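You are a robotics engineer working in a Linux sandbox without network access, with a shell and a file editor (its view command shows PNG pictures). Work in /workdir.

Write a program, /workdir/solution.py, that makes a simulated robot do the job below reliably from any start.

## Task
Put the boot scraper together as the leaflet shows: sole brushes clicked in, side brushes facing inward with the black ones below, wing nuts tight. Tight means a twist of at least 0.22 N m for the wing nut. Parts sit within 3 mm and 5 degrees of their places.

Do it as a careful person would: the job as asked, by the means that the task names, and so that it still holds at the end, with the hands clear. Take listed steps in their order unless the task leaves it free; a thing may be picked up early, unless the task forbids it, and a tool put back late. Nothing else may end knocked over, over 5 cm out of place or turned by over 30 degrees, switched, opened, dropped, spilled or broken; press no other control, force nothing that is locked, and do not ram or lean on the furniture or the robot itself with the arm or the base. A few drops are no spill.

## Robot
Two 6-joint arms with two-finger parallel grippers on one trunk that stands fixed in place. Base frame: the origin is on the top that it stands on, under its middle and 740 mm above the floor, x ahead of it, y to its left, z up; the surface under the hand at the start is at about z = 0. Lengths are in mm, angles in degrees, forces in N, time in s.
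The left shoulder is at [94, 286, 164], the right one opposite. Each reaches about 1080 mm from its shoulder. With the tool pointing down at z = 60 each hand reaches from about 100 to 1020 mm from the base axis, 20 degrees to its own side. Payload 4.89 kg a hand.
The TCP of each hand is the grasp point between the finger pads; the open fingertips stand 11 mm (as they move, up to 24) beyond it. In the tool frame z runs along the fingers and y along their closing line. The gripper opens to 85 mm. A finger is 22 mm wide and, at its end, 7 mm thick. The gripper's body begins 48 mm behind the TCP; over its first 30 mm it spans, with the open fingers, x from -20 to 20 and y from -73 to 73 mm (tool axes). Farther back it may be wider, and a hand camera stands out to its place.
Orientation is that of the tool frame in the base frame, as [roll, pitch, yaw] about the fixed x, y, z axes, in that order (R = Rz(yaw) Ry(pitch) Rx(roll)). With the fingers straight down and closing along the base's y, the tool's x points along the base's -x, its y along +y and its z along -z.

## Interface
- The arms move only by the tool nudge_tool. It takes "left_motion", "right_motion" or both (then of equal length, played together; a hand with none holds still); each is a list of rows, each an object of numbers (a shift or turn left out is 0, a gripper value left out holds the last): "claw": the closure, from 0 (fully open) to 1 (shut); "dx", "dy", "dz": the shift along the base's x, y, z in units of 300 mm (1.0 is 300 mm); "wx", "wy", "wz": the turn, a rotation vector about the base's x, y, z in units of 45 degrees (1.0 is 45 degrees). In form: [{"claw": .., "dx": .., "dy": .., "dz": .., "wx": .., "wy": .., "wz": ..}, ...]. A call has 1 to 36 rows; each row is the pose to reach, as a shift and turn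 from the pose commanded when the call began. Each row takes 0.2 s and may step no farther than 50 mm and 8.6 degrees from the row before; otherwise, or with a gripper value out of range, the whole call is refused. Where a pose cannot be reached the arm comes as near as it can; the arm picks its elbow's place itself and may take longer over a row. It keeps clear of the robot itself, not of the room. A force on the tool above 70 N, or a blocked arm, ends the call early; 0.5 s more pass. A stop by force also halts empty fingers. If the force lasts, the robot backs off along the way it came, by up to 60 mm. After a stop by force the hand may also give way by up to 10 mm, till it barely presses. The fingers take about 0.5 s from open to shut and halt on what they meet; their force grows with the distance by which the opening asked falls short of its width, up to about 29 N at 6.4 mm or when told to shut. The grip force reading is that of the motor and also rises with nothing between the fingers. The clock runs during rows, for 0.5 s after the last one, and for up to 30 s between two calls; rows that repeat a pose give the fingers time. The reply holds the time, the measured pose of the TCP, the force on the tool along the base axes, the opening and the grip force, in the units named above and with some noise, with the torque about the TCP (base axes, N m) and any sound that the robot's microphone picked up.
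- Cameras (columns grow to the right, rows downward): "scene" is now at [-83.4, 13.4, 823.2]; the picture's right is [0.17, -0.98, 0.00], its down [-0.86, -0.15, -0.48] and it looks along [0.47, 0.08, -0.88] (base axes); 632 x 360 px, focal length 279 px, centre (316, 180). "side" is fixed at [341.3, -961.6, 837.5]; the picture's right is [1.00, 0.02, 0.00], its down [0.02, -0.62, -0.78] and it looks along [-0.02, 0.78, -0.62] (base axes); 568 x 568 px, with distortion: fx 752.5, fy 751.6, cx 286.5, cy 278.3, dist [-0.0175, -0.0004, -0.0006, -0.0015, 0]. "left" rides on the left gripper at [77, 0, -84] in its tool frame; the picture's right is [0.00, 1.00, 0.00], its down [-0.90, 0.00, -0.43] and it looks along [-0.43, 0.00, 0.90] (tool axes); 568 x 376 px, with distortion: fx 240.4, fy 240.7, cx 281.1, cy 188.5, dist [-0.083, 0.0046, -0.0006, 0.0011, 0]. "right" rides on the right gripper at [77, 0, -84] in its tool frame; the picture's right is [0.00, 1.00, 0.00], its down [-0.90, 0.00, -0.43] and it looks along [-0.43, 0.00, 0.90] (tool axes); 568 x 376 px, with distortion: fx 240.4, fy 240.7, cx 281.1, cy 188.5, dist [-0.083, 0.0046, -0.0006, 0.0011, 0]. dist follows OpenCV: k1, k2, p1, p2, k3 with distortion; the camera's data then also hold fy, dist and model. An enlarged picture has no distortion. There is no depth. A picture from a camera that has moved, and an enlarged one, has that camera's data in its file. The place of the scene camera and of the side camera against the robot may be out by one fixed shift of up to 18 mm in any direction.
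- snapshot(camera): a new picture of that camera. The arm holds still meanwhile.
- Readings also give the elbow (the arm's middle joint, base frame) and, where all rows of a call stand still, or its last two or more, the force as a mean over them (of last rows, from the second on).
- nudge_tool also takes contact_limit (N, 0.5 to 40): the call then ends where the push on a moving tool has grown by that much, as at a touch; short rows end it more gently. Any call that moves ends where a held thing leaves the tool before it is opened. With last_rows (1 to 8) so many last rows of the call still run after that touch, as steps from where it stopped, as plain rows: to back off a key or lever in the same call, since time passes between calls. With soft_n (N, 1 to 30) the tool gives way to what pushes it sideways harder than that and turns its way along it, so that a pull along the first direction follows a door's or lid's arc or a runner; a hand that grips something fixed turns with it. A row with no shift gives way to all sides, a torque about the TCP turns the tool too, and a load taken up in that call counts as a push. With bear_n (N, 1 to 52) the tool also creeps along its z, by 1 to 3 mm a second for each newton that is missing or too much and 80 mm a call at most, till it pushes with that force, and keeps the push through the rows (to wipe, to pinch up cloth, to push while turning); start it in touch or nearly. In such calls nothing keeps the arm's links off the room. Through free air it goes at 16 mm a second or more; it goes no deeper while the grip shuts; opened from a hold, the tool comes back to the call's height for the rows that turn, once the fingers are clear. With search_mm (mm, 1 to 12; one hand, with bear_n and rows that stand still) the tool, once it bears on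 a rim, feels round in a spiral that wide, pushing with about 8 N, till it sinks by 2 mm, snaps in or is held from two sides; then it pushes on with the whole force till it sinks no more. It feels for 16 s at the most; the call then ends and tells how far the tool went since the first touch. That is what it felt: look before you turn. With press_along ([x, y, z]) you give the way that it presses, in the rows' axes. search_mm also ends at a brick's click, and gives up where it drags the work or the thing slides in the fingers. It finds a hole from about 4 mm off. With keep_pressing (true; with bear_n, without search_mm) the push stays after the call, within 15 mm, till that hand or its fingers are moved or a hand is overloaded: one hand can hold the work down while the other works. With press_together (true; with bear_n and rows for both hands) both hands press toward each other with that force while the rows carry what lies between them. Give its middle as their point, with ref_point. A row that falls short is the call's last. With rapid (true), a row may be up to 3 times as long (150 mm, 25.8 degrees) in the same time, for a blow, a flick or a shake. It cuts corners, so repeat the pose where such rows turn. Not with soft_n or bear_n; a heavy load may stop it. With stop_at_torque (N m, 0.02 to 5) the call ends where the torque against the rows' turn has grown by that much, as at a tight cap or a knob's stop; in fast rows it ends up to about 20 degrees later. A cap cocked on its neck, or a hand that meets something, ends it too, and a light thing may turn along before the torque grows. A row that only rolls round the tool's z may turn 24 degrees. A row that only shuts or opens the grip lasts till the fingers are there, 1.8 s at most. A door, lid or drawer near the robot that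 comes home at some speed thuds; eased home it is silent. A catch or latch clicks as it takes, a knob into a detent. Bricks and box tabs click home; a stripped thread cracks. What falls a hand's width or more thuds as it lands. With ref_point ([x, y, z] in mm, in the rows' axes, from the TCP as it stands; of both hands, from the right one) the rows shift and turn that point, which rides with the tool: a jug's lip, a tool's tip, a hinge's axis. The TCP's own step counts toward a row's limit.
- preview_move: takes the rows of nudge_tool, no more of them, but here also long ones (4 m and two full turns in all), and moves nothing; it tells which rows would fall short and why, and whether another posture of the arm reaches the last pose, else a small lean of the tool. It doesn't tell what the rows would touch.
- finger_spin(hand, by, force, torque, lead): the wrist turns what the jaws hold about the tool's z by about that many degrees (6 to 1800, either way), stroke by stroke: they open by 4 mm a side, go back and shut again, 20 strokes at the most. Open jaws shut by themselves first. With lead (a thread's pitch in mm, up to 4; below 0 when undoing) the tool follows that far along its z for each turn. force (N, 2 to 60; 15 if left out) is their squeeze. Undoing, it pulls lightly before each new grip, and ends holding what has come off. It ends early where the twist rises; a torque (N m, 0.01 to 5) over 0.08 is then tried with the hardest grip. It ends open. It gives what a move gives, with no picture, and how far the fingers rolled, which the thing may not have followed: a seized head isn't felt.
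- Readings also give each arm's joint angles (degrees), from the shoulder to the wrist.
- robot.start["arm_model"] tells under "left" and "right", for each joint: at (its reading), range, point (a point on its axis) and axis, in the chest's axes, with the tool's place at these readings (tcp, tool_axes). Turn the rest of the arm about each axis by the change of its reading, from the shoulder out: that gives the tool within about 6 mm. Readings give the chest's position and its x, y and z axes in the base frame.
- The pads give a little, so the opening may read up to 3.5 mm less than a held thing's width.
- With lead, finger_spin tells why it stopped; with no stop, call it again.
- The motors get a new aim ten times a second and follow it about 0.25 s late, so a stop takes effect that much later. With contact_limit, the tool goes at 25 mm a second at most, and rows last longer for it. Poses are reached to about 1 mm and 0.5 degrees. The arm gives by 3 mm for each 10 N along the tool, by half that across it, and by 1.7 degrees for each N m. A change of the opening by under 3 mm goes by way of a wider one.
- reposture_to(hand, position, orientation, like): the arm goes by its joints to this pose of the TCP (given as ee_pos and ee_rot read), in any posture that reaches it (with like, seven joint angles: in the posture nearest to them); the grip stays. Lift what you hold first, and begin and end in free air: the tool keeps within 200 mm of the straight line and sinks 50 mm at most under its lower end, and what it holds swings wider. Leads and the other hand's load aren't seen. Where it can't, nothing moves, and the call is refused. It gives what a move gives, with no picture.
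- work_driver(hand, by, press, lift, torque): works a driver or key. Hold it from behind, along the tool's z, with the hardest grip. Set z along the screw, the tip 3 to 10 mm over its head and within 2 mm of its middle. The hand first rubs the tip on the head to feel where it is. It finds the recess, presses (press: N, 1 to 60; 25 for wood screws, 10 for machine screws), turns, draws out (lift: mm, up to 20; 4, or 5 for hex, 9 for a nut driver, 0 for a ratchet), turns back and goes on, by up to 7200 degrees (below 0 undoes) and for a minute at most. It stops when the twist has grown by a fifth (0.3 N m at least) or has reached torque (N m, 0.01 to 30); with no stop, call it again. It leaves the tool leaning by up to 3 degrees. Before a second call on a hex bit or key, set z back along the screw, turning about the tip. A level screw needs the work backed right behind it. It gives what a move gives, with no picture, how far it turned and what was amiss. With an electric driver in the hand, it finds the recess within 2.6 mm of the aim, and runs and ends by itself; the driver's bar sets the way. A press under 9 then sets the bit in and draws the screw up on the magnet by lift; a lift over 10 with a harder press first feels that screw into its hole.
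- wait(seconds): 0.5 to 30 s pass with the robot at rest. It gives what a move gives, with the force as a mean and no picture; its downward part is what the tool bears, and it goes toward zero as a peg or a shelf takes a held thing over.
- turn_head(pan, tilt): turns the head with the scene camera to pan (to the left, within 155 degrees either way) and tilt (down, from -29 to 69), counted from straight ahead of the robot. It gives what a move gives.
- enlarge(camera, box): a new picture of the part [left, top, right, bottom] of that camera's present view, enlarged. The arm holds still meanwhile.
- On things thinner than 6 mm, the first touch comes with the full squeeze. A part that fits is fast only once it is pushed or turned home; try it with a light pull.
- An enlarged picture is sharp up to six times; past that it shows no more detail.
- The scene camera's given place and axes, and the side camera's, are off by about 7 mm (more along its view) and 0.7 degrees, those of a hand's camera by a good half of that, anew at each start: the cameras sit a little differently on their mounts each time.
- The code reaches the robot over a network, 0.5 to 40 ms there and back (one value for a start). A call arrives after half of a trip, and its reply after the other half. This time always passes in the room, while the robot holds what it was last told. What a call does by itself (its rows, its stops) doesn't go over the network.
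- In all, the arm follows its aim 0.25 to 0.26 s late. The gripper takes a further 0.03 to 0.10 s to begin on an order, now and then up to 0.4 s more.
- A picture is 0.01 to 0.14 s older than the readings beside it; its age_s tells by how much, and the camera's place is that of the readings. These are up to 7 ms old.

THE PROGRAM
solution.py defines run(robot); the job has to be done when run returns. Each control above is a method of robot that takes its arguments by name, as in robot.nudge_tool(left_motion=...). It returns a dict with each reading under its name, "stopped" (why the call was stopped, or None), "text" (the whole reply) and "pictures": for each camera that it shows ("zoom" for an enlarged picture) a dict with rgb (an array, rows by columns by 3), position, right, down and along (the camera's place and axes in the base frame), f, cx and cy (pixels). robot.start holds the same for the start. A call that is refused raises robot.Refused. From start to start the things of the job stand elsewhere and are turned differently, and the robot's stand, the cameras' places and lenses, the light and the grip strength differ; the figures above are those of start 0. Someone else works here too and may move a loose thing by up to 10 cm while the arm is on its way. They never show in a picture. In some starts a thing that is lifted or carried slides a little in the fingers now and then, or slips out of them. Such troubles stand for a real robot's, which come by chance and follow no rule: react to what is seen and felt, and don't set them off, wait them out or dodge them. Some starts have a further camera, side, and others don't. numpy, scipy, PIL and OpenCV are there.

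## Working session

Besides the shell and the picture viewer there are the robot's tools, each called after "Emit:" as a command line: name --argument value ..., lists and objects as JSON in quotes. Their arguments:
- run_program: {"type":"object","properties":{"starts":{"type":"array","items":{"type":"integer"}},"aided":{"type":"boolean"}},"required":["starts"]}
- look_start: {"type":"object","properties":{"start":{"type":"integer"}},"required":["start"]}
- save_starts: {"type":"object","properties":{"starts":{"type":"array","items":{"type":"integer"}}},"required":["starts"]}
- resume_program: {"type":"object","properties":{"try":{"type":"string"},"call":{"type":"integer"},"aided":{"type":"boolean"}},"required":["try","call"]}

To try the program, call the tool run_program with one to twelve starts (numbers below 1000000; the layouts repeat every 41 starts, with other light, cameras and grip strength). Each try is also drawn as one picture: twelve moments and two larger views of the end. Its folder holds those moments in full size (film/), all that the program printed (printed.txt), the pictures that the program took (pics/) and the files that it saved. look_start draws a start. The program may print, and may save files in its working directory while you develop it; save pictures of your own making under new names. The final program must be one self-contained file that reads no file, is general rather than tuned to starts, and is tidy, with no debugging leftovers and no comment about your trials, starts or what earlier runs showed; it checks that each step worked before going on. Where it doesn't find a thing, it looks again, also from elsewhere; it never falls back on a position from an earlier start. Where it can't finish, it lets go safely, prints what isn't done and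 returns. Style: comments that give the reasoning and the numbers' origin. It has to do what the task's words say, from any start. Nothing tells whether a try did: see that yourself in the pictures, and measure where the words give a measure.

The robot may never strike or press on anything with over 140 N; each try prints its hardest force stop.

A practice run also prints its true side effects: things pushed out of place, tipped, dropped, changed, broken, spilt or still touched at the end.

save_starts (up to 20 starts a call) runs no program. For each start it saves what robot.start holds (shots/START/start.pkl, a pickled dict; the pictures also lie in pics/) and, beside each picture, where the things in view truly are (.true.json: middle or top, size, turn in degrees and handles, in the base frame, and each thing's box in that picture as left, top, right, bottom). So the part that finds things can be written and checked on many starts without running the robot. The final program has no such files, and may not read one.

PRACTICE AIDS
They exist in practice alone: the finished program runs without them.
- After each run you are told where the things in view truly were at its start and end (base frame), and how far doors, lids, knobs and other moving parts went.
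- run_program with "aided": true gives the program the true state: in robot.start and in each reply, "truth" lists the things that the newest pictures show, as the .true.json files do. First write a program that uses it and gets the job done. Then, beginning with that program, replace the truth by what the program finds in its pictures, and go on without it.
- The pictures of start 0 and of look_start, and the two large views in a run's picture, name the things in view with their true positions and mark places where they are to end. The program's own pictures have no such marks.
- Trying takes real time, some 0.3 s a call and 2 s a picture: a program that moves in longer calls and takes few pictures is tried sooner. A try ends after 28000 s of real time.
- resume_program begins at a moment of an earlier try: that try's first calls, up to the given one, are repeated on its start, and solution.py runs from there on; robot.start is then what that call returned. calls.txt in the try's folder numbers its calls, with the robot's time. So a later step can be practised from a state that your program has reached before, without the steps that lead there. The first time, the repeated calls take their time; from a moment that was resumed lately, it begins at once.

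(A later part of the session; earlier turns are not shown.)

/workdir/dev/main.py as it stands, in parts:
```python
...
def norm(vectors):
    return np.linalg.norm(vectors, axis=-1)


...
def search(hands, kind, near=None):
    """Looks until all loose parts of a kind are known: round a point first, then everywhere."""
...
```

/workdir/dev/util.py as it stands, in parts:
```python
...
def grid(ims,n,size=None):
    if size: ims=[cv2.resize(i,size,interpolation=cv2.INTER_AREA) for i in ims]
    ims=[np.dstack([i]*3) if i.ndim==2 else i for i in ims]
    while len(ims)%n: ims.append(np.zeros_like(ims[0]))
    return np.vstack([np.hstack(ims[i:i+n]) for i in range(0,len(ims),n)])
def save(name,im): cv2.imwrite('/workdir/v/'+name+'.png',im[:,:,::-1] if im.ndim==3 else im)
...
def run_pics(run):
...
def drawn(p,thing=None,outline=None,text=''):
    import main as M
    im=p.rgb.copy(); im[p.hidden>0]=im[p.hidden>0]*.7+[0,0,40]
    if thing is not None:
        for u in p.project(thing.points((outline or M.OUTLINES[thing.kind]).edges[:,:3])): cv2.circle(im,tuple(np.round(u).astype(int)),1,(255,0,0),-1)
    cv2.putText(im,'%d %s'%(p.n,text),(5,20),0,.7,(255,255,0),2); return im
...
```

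View /workdir/v/a.png

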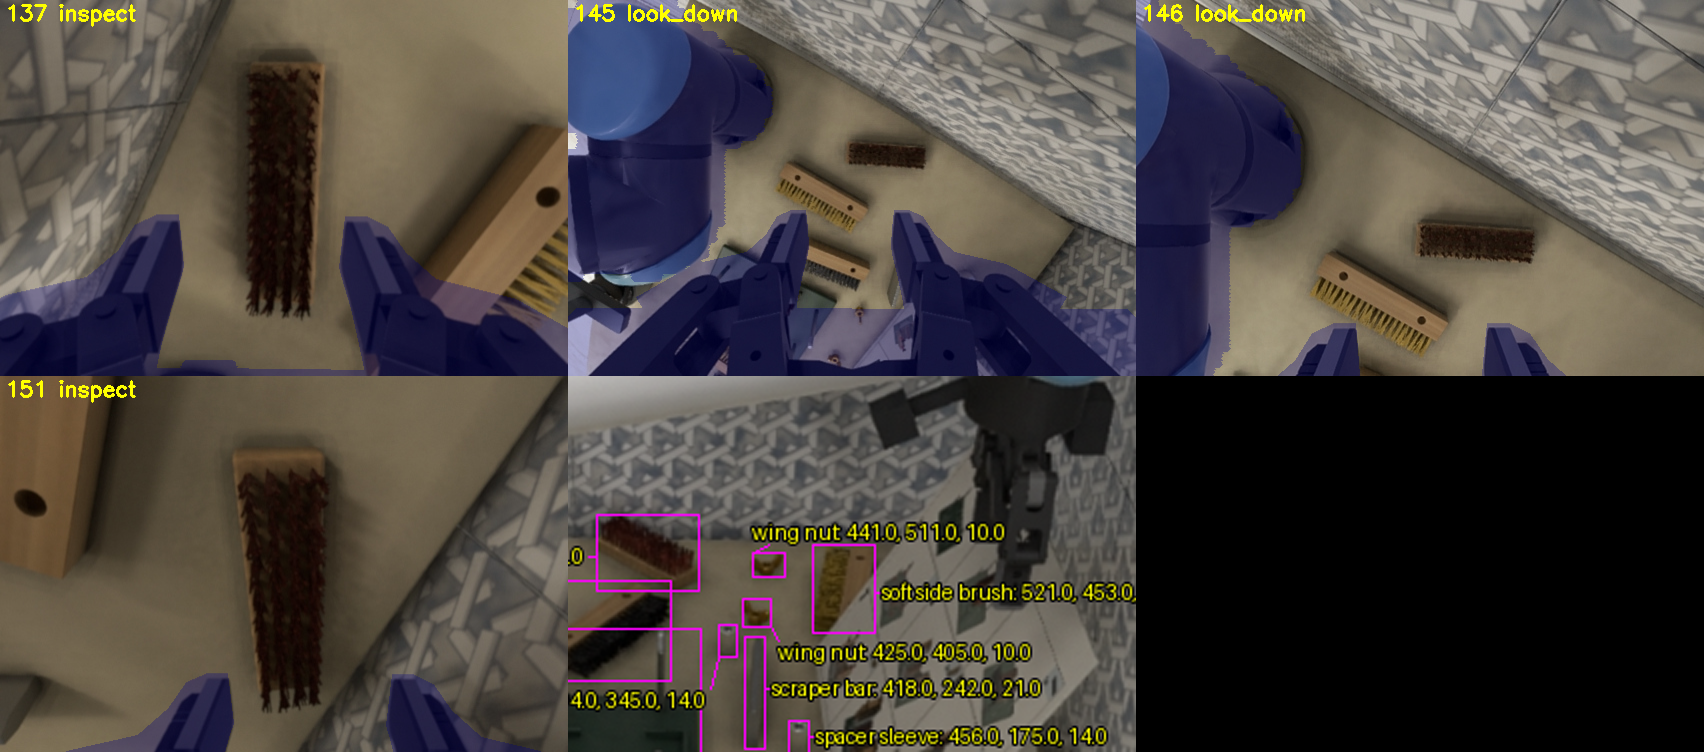

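```bash
cd /workdir/dev; python - <<'E'
from util import *
ims=[]
for r in (1,7,8,10):
    P=run_pics('021_start%d'%r)
    for p in P:
        if p.tag=='close':
            t=min(p.meta['truth'],key=lambda t:np.linalg.norm(np.array(t['centre'])[:2]-p.arg[:2]))
            if 4<t.get('tilt',0)<170 or (t.get('tilt',0)>170 and r==1) or (t['name'].startswith('spacer') and t['centre'][2]<12) or (r==1 and 'bar' in t['name']): 
                ims.append(cv2.resize(drawn(p,None,None,'%d tilt %s'%(r,t.get('tilt'))),(426,282))); print(t)
P=run_pics('020_start13')
for p in P:
    if p.n==696: ims.append(cv2.resize(drawn(p,None,None,'13'),(426,282))); print([t for t in p.meta['truth'] if 'nut' in t['name']])
print(len(ims)); save('a',grid(ims,4))
E
```

```text
{'name': 'soft side brush', 'centre': [318.0, 80.0, 13.0], 'size': [53.0, 156.0, 26.0], 'yaw': -99.0, 'tilt': 177, 'foot_top_z': [-1.0, 27.0]}
{'name': 'scraper bar', 'centre': [474.0, 301.0, 21.0], 'size': [130.0, 12.0, 42.0], 'yaw': -64.0, 'tilt': 0, 'foot_top_z': [0.0, 42.0]}
{'name': 'sole brush', 'centre': [230.0, -387.0, 21.0], 'size': [36.0, 130.0, 36.0], 'yaw': 101.0, 'tilt': 111, 'foot_top_z': [-2.0, 45.0]}
{'name': 'wing nut', 'centre': [327.0, -253.0, 7.0], 'size': [39.0, 17.0, 21.0], 'yaw': -126.0, 'tilt': 122, 'foot_top_z': [-5.0, 20.0]}
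{'name': 'wing nut', 'centre': [505.0, 444.0, 8.0], 'size': [39.0, 17.0, 21.0], 'yaw': -165.0, 'tilt': 90, 'foot_top_z': [-6.0, 22.0]}
{'name': 'sole brush', 'centre': [339.0, 457.0, 18.0], 'size': [36.0, 130.0, 36.0], 'yaw': 108.0, 'tilt': 96, 'foot_top_z': [-2.0, 37.0]}
[{'name': 'wing nut', 'centre': [670.0, 379.0, 7.0], 'size': [39.0, 17.0, 21.0], 'yaw': 155.0, 'tilt': 122, 'foot_top_z': [-5.0, 20.0]}, {'name': 'wing nut', 'centre': [377.0, 487.0, 10.0], 'size': [39.0, 17.0, 21.0], 'yaw': 154.0, 'tilt': 0, 'foot_top_z': [0.0, 21.0]}, {'name': 'wing nut', 'centre': [344.0, -23.0, 103.0], 'size': [39.0, 17.0, 21.0], 'yaw': 56.0, 'tilt': 0, 'foot_top_z': [93.0, 113.0]}, {'name': 'wing nut', 'centre': [357.0, 167.0, 103.0], 'size': [39.0, 17.0, 21.0], 'yaw': -83.0, 'tilt': 0, 'foot_top_z': [93.0, 114.0]}]
7
```

View /workdir/v/a.png

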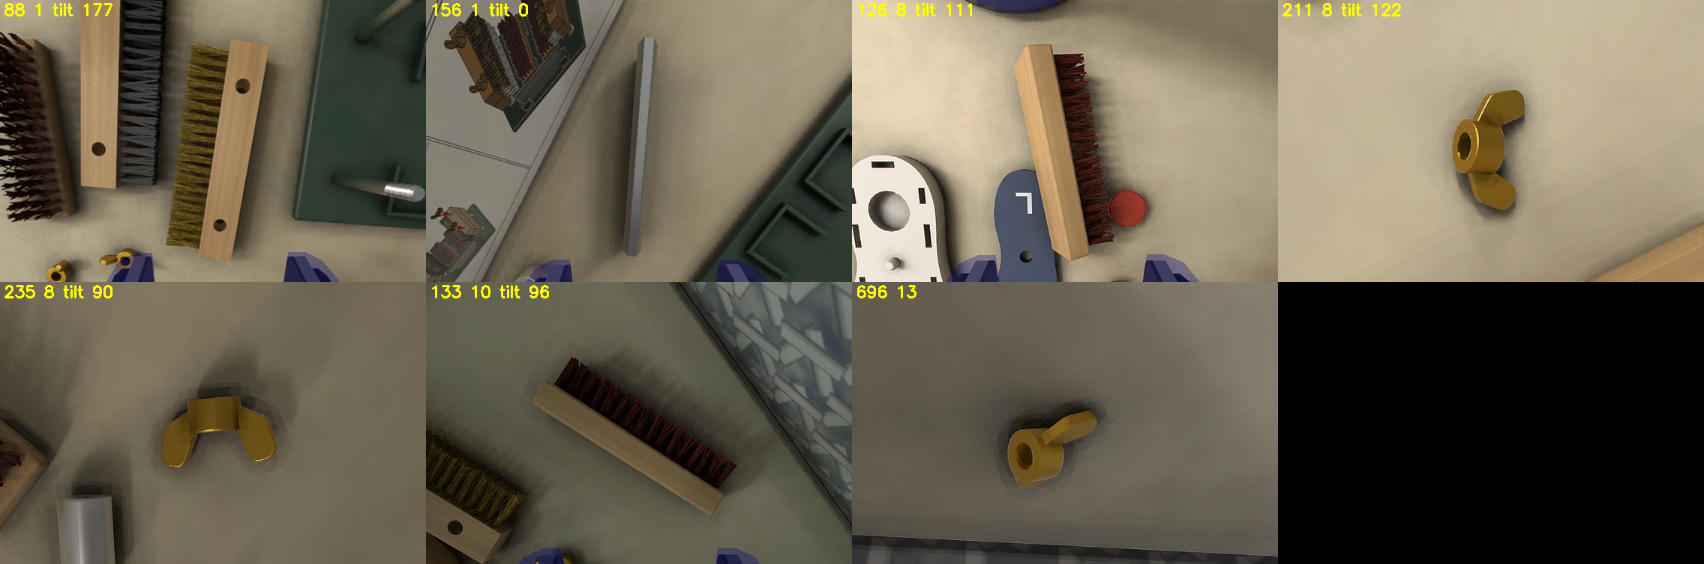

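```bash
cd /workdir/dev; cat > stats2.py <<'E'
import sys,re,glob,numpy as np,collections
R=collections.defaultdict(list)
for f in sorted(glob.glob('/workdir/runs/%s_*/log.txt'%sys.argv[1])):
    kind=None;k=0
    for l in open(f):
        m=re.search(r'PICK \w+ (.*?) \[',l)
        if m: kind=m[1];k=0
        m=re.search(r'inspect .* true-est \[(.*?)\]',l)
        if m and kind: R[kind,'inspect'].append([0,0,*map(float,m[1].split()),0])
        m=re.search(r'in hand \[(.*?)\] w .* true-est \[(.*?)\] dz (\S+)',l)
        if m:
            a=list(map(float,m[1].split())); t=list(map(float,m[2].split())); 
            if abs(float(m[3]))<2: R[kind,'pick' if k==0 else 'line'].append([a[0],a[1],t[0],t[1],a[3]])
            k+=1
for key in sorted(R):
    v=np.array(R[key]); e=v[:,0]-v[:,2]
    print(key,len(v),'true along %.2f±%.2f | reading %.2f±%.2f err %.2f±%.2f | across reading %.2f±%.2f fit %.2f min %.2f'%(v[:,2].mean(),v[:,2].std(),v[:,0].mean(),v[:,0].std(),e.mean(),e.std(),v[:,1].mean(),v[:,1].std(),v[:,4].mean(),v[:,4].min()))
E
python stats2.py 020; grep -h "in hand\|PICK\|TROUBLE\|click" ../runs/020_start16/log.txt | head -24 | cut -c1-130
```

```text
('black side brush', 'inspect') 27 true along 0.02±0.55 | reading 0.00±0.00 err -0.02±0.55 | across reading 0.00±0.00 fit 0.00 min 0.00
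('black side brush', 'line') 20 true along 0.07±0.61 | reading 0.02±0.28 err -0.05±0.59 | across reading 0.07±0.28 fit 0.72 min 0.49
('black side brush', 'pick') 23 true along 0.06±0.51 | reading -0.04±0.19 err -0.10±0.58 | across reading 0.00±0.35 fit 0.74 min 0.54
('scraper bar', 'inspect') 15 true along 0.03±0.50 | reading 0.00±0.00 err -0.03±0.50 | across reading 0.00±0.00 fit 0.00 min 0.00
('scraper bar', 'line') 12 true along -0.16±0.53 | reading -0.24±0.34 err -0.08±0.53 | across reading -0.01±0.26 fit 0.35 min 0.30
('scraper bar', 'pick') 15 true along 0.00±0.50 | reading 0.09±0.26 err 0.09±0.54 | across reading -0.15±0.27 fit 0.41 min 0.36
('sleeve', 'inspect') 50 true along -0.01±0.47 | reading 0.00±0.00 err 0.01±0.47 | across reading 0.00±0.00 fit 0.00 min 0.00
('sleeve', 'line') 42 true along -0.21±0.65 | reading -0.00±0.31 err 0.21±0.59 | across reading 0.08±0.23 fit 0.57 min 0.49
('sleeve', 'pick') 43 true along -0.05±0.66 | reading 0.13±0.60 err 0.18±0.62 | across reading 0.14±0.33 fit 0.59 min 0.46
('sole brush', 'inspect') 41 true along -0.07±0.86 | reading 0.00±0.00 err 0.07±0.86 | across reading 0.00±0.00 fit 0.00 min 0.00
('sole brush', 'line') 25 true along -0.52±1.09 | reading -1.07±1.06 err -0.55±0.47 | across reading -0.21±0.58 fit 0.46 min 0.42
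('sole brush', 'pick') 31 true along -0.00±0.89 | reading 0.61±0.98 err 0.61±1.08 | across reading -0.07±0.54 fit 0.37 min 0.33
('wing nut', 'inspect') 46 true along -0.10±0.44 | reading 0.00±0.00 err 0.10±0.44 | across reading 0.00±0.00 fit 0.00 min 0.00
('wing nut', 'line') 35 true along -0.17±0.58 | reading -0.20±0.46 err -0.03±0.59 | across reading 0.06±0.40 fit 0.38 min 0.30
('wing nut', 'pick') 36 true along -0.17±0.45 | reading -0.02±0.28 err 0.15±0.50 | across reading -0.04±0.38 fit 0.41 min 0.30
('yellow side brush', 'inspect') 30 true along -0.14±0.50 | reading 0.00±0.00 err 0.14±0.50 | across reading 0.00±0.00 fit 0.00 min 0.00
('yellow side brush', 'line') 20 true along -0.13±0.57 | reading -0.08±0.38 err 0.05±0.64 | across reading 0.13±0.20 fit 0.75 min 0.54
('yellow side brush', 'pick') 22 true along -0.20±0.44 | reading -0.05±0.26 err 0.15±0.43 | across reading 0.05±0.25 fit 0.76 min 0.56
  72    64 PICK left sole brush [ 309.8 -158.5] local [ 0.  0. 28.  0.  0.  0.] open 52 cost 6.49
  79    93   in hand [-0.01  0.39 -0.19  0.35] w 36.00 true-est [ 0.7 -0.2] dz 0.0 yaw -0.1 tilt 0
  88   108   in hand [-1.25  0.67 -0.5   0.45] w 36.00 true-est [ 0.2 -0.2] dz -0.6 yaw -0.2 tilt 0
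  92   115   click True -0.31
  94   120 PICK left sole brush [251. 553.] local [ 0.  -2.1 28.8  8.   0.   0. ] open 57 cost 16.00
 112   167 PICK left sole brush [120. -94.] local [ 0.  0. 28.  0.  0.  0.] open 52 cost 0.00
 120   181   in hand [ 3.03 -0.94 -0.69  0.33] w 36.00 true-est [ 0.4 -0.2] dz 0.0 yaw -0.2 tilt 0
 129   195   in hand [-3.28 -0.61 -0.48  0.43] w 36.00 true-est [-2.6 -0.2] dz -0.1 yaw -0.2 tilt 0
 129   195 TROUBLE in line_up : the sole brush has slid in the fingers
 135   216 PICK left sole brush [120. -94.] local [ 0.  0. 28.  0.  0.  0.] open 52 cost 0.00
 143   229   in hand [ 0.72 -1.08 -0.38  0.35] w 36.00 true-est [-1.6  0.3] dz 0.0 yaw 0.2 tilt 0
 152   242   in hand [-2.58 -0.97 -0.41  0.44] w 36.00 true-est [-2.2  0.5] dz 0.1 yaw -0.3 tilt 0
 152   242 TROUBLE in line_up : the sole brush has slid in the fingers
 158   262 PICK left sole brush [120. -94.] local [ 0.  0. 28.  0.  0.  0.] open 52 cost 0.00
 165   275   in hand [ 0.64 -0.83 -0.24  0.35] w 36.10 true-est [-1.7 -0.4] dz 0.0 yaw 0.1 tilt 0
 174   289   in hand [-2.64 -0.47 -0.17  0.45] w 36.10 true-est [-2.6  0.1] dz 0.5 yaw -0.3 tilt 0
 174   289 TROUBLE in line_up : the sole brush has slid in the fingers
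 180   309 PICK left sole brush [120. -94.] local [ 0.  0. 28.  0.  0.  0.] open 52 cost 0.00
 187   322   in hand [ 0.39 -1.22 -0.36  0.35] w 35.80 true-est [-2.4  0.1] dz -0.0 yaw 0.1 tilt 0
 196   335   in hand [-2.39 -1.03 -0.07  0.42] w 35.80 true-est [-2.   0.2] dz -0.1 yaw -0.3 tilt 0
 203   345   click True -1.11
 205   350 PICK left scraper bar [470.2 153.1] local [  0.    0.   41.9  -0.    0.  180. ] open 30 cost 0.00
 217   366   in hand [-0.16 -0.62 -0.04  0.37] w 12.30 true-est [ 0.5 -0.5] dz 0.0 yaw -0.3 tilt 0
 225   379   in hand [-0.93  0.18  0.02  0.3 ] w 12.30 true-est [-0.3  0. ] dz -0.1 yaw 0.1 tilt 0
```

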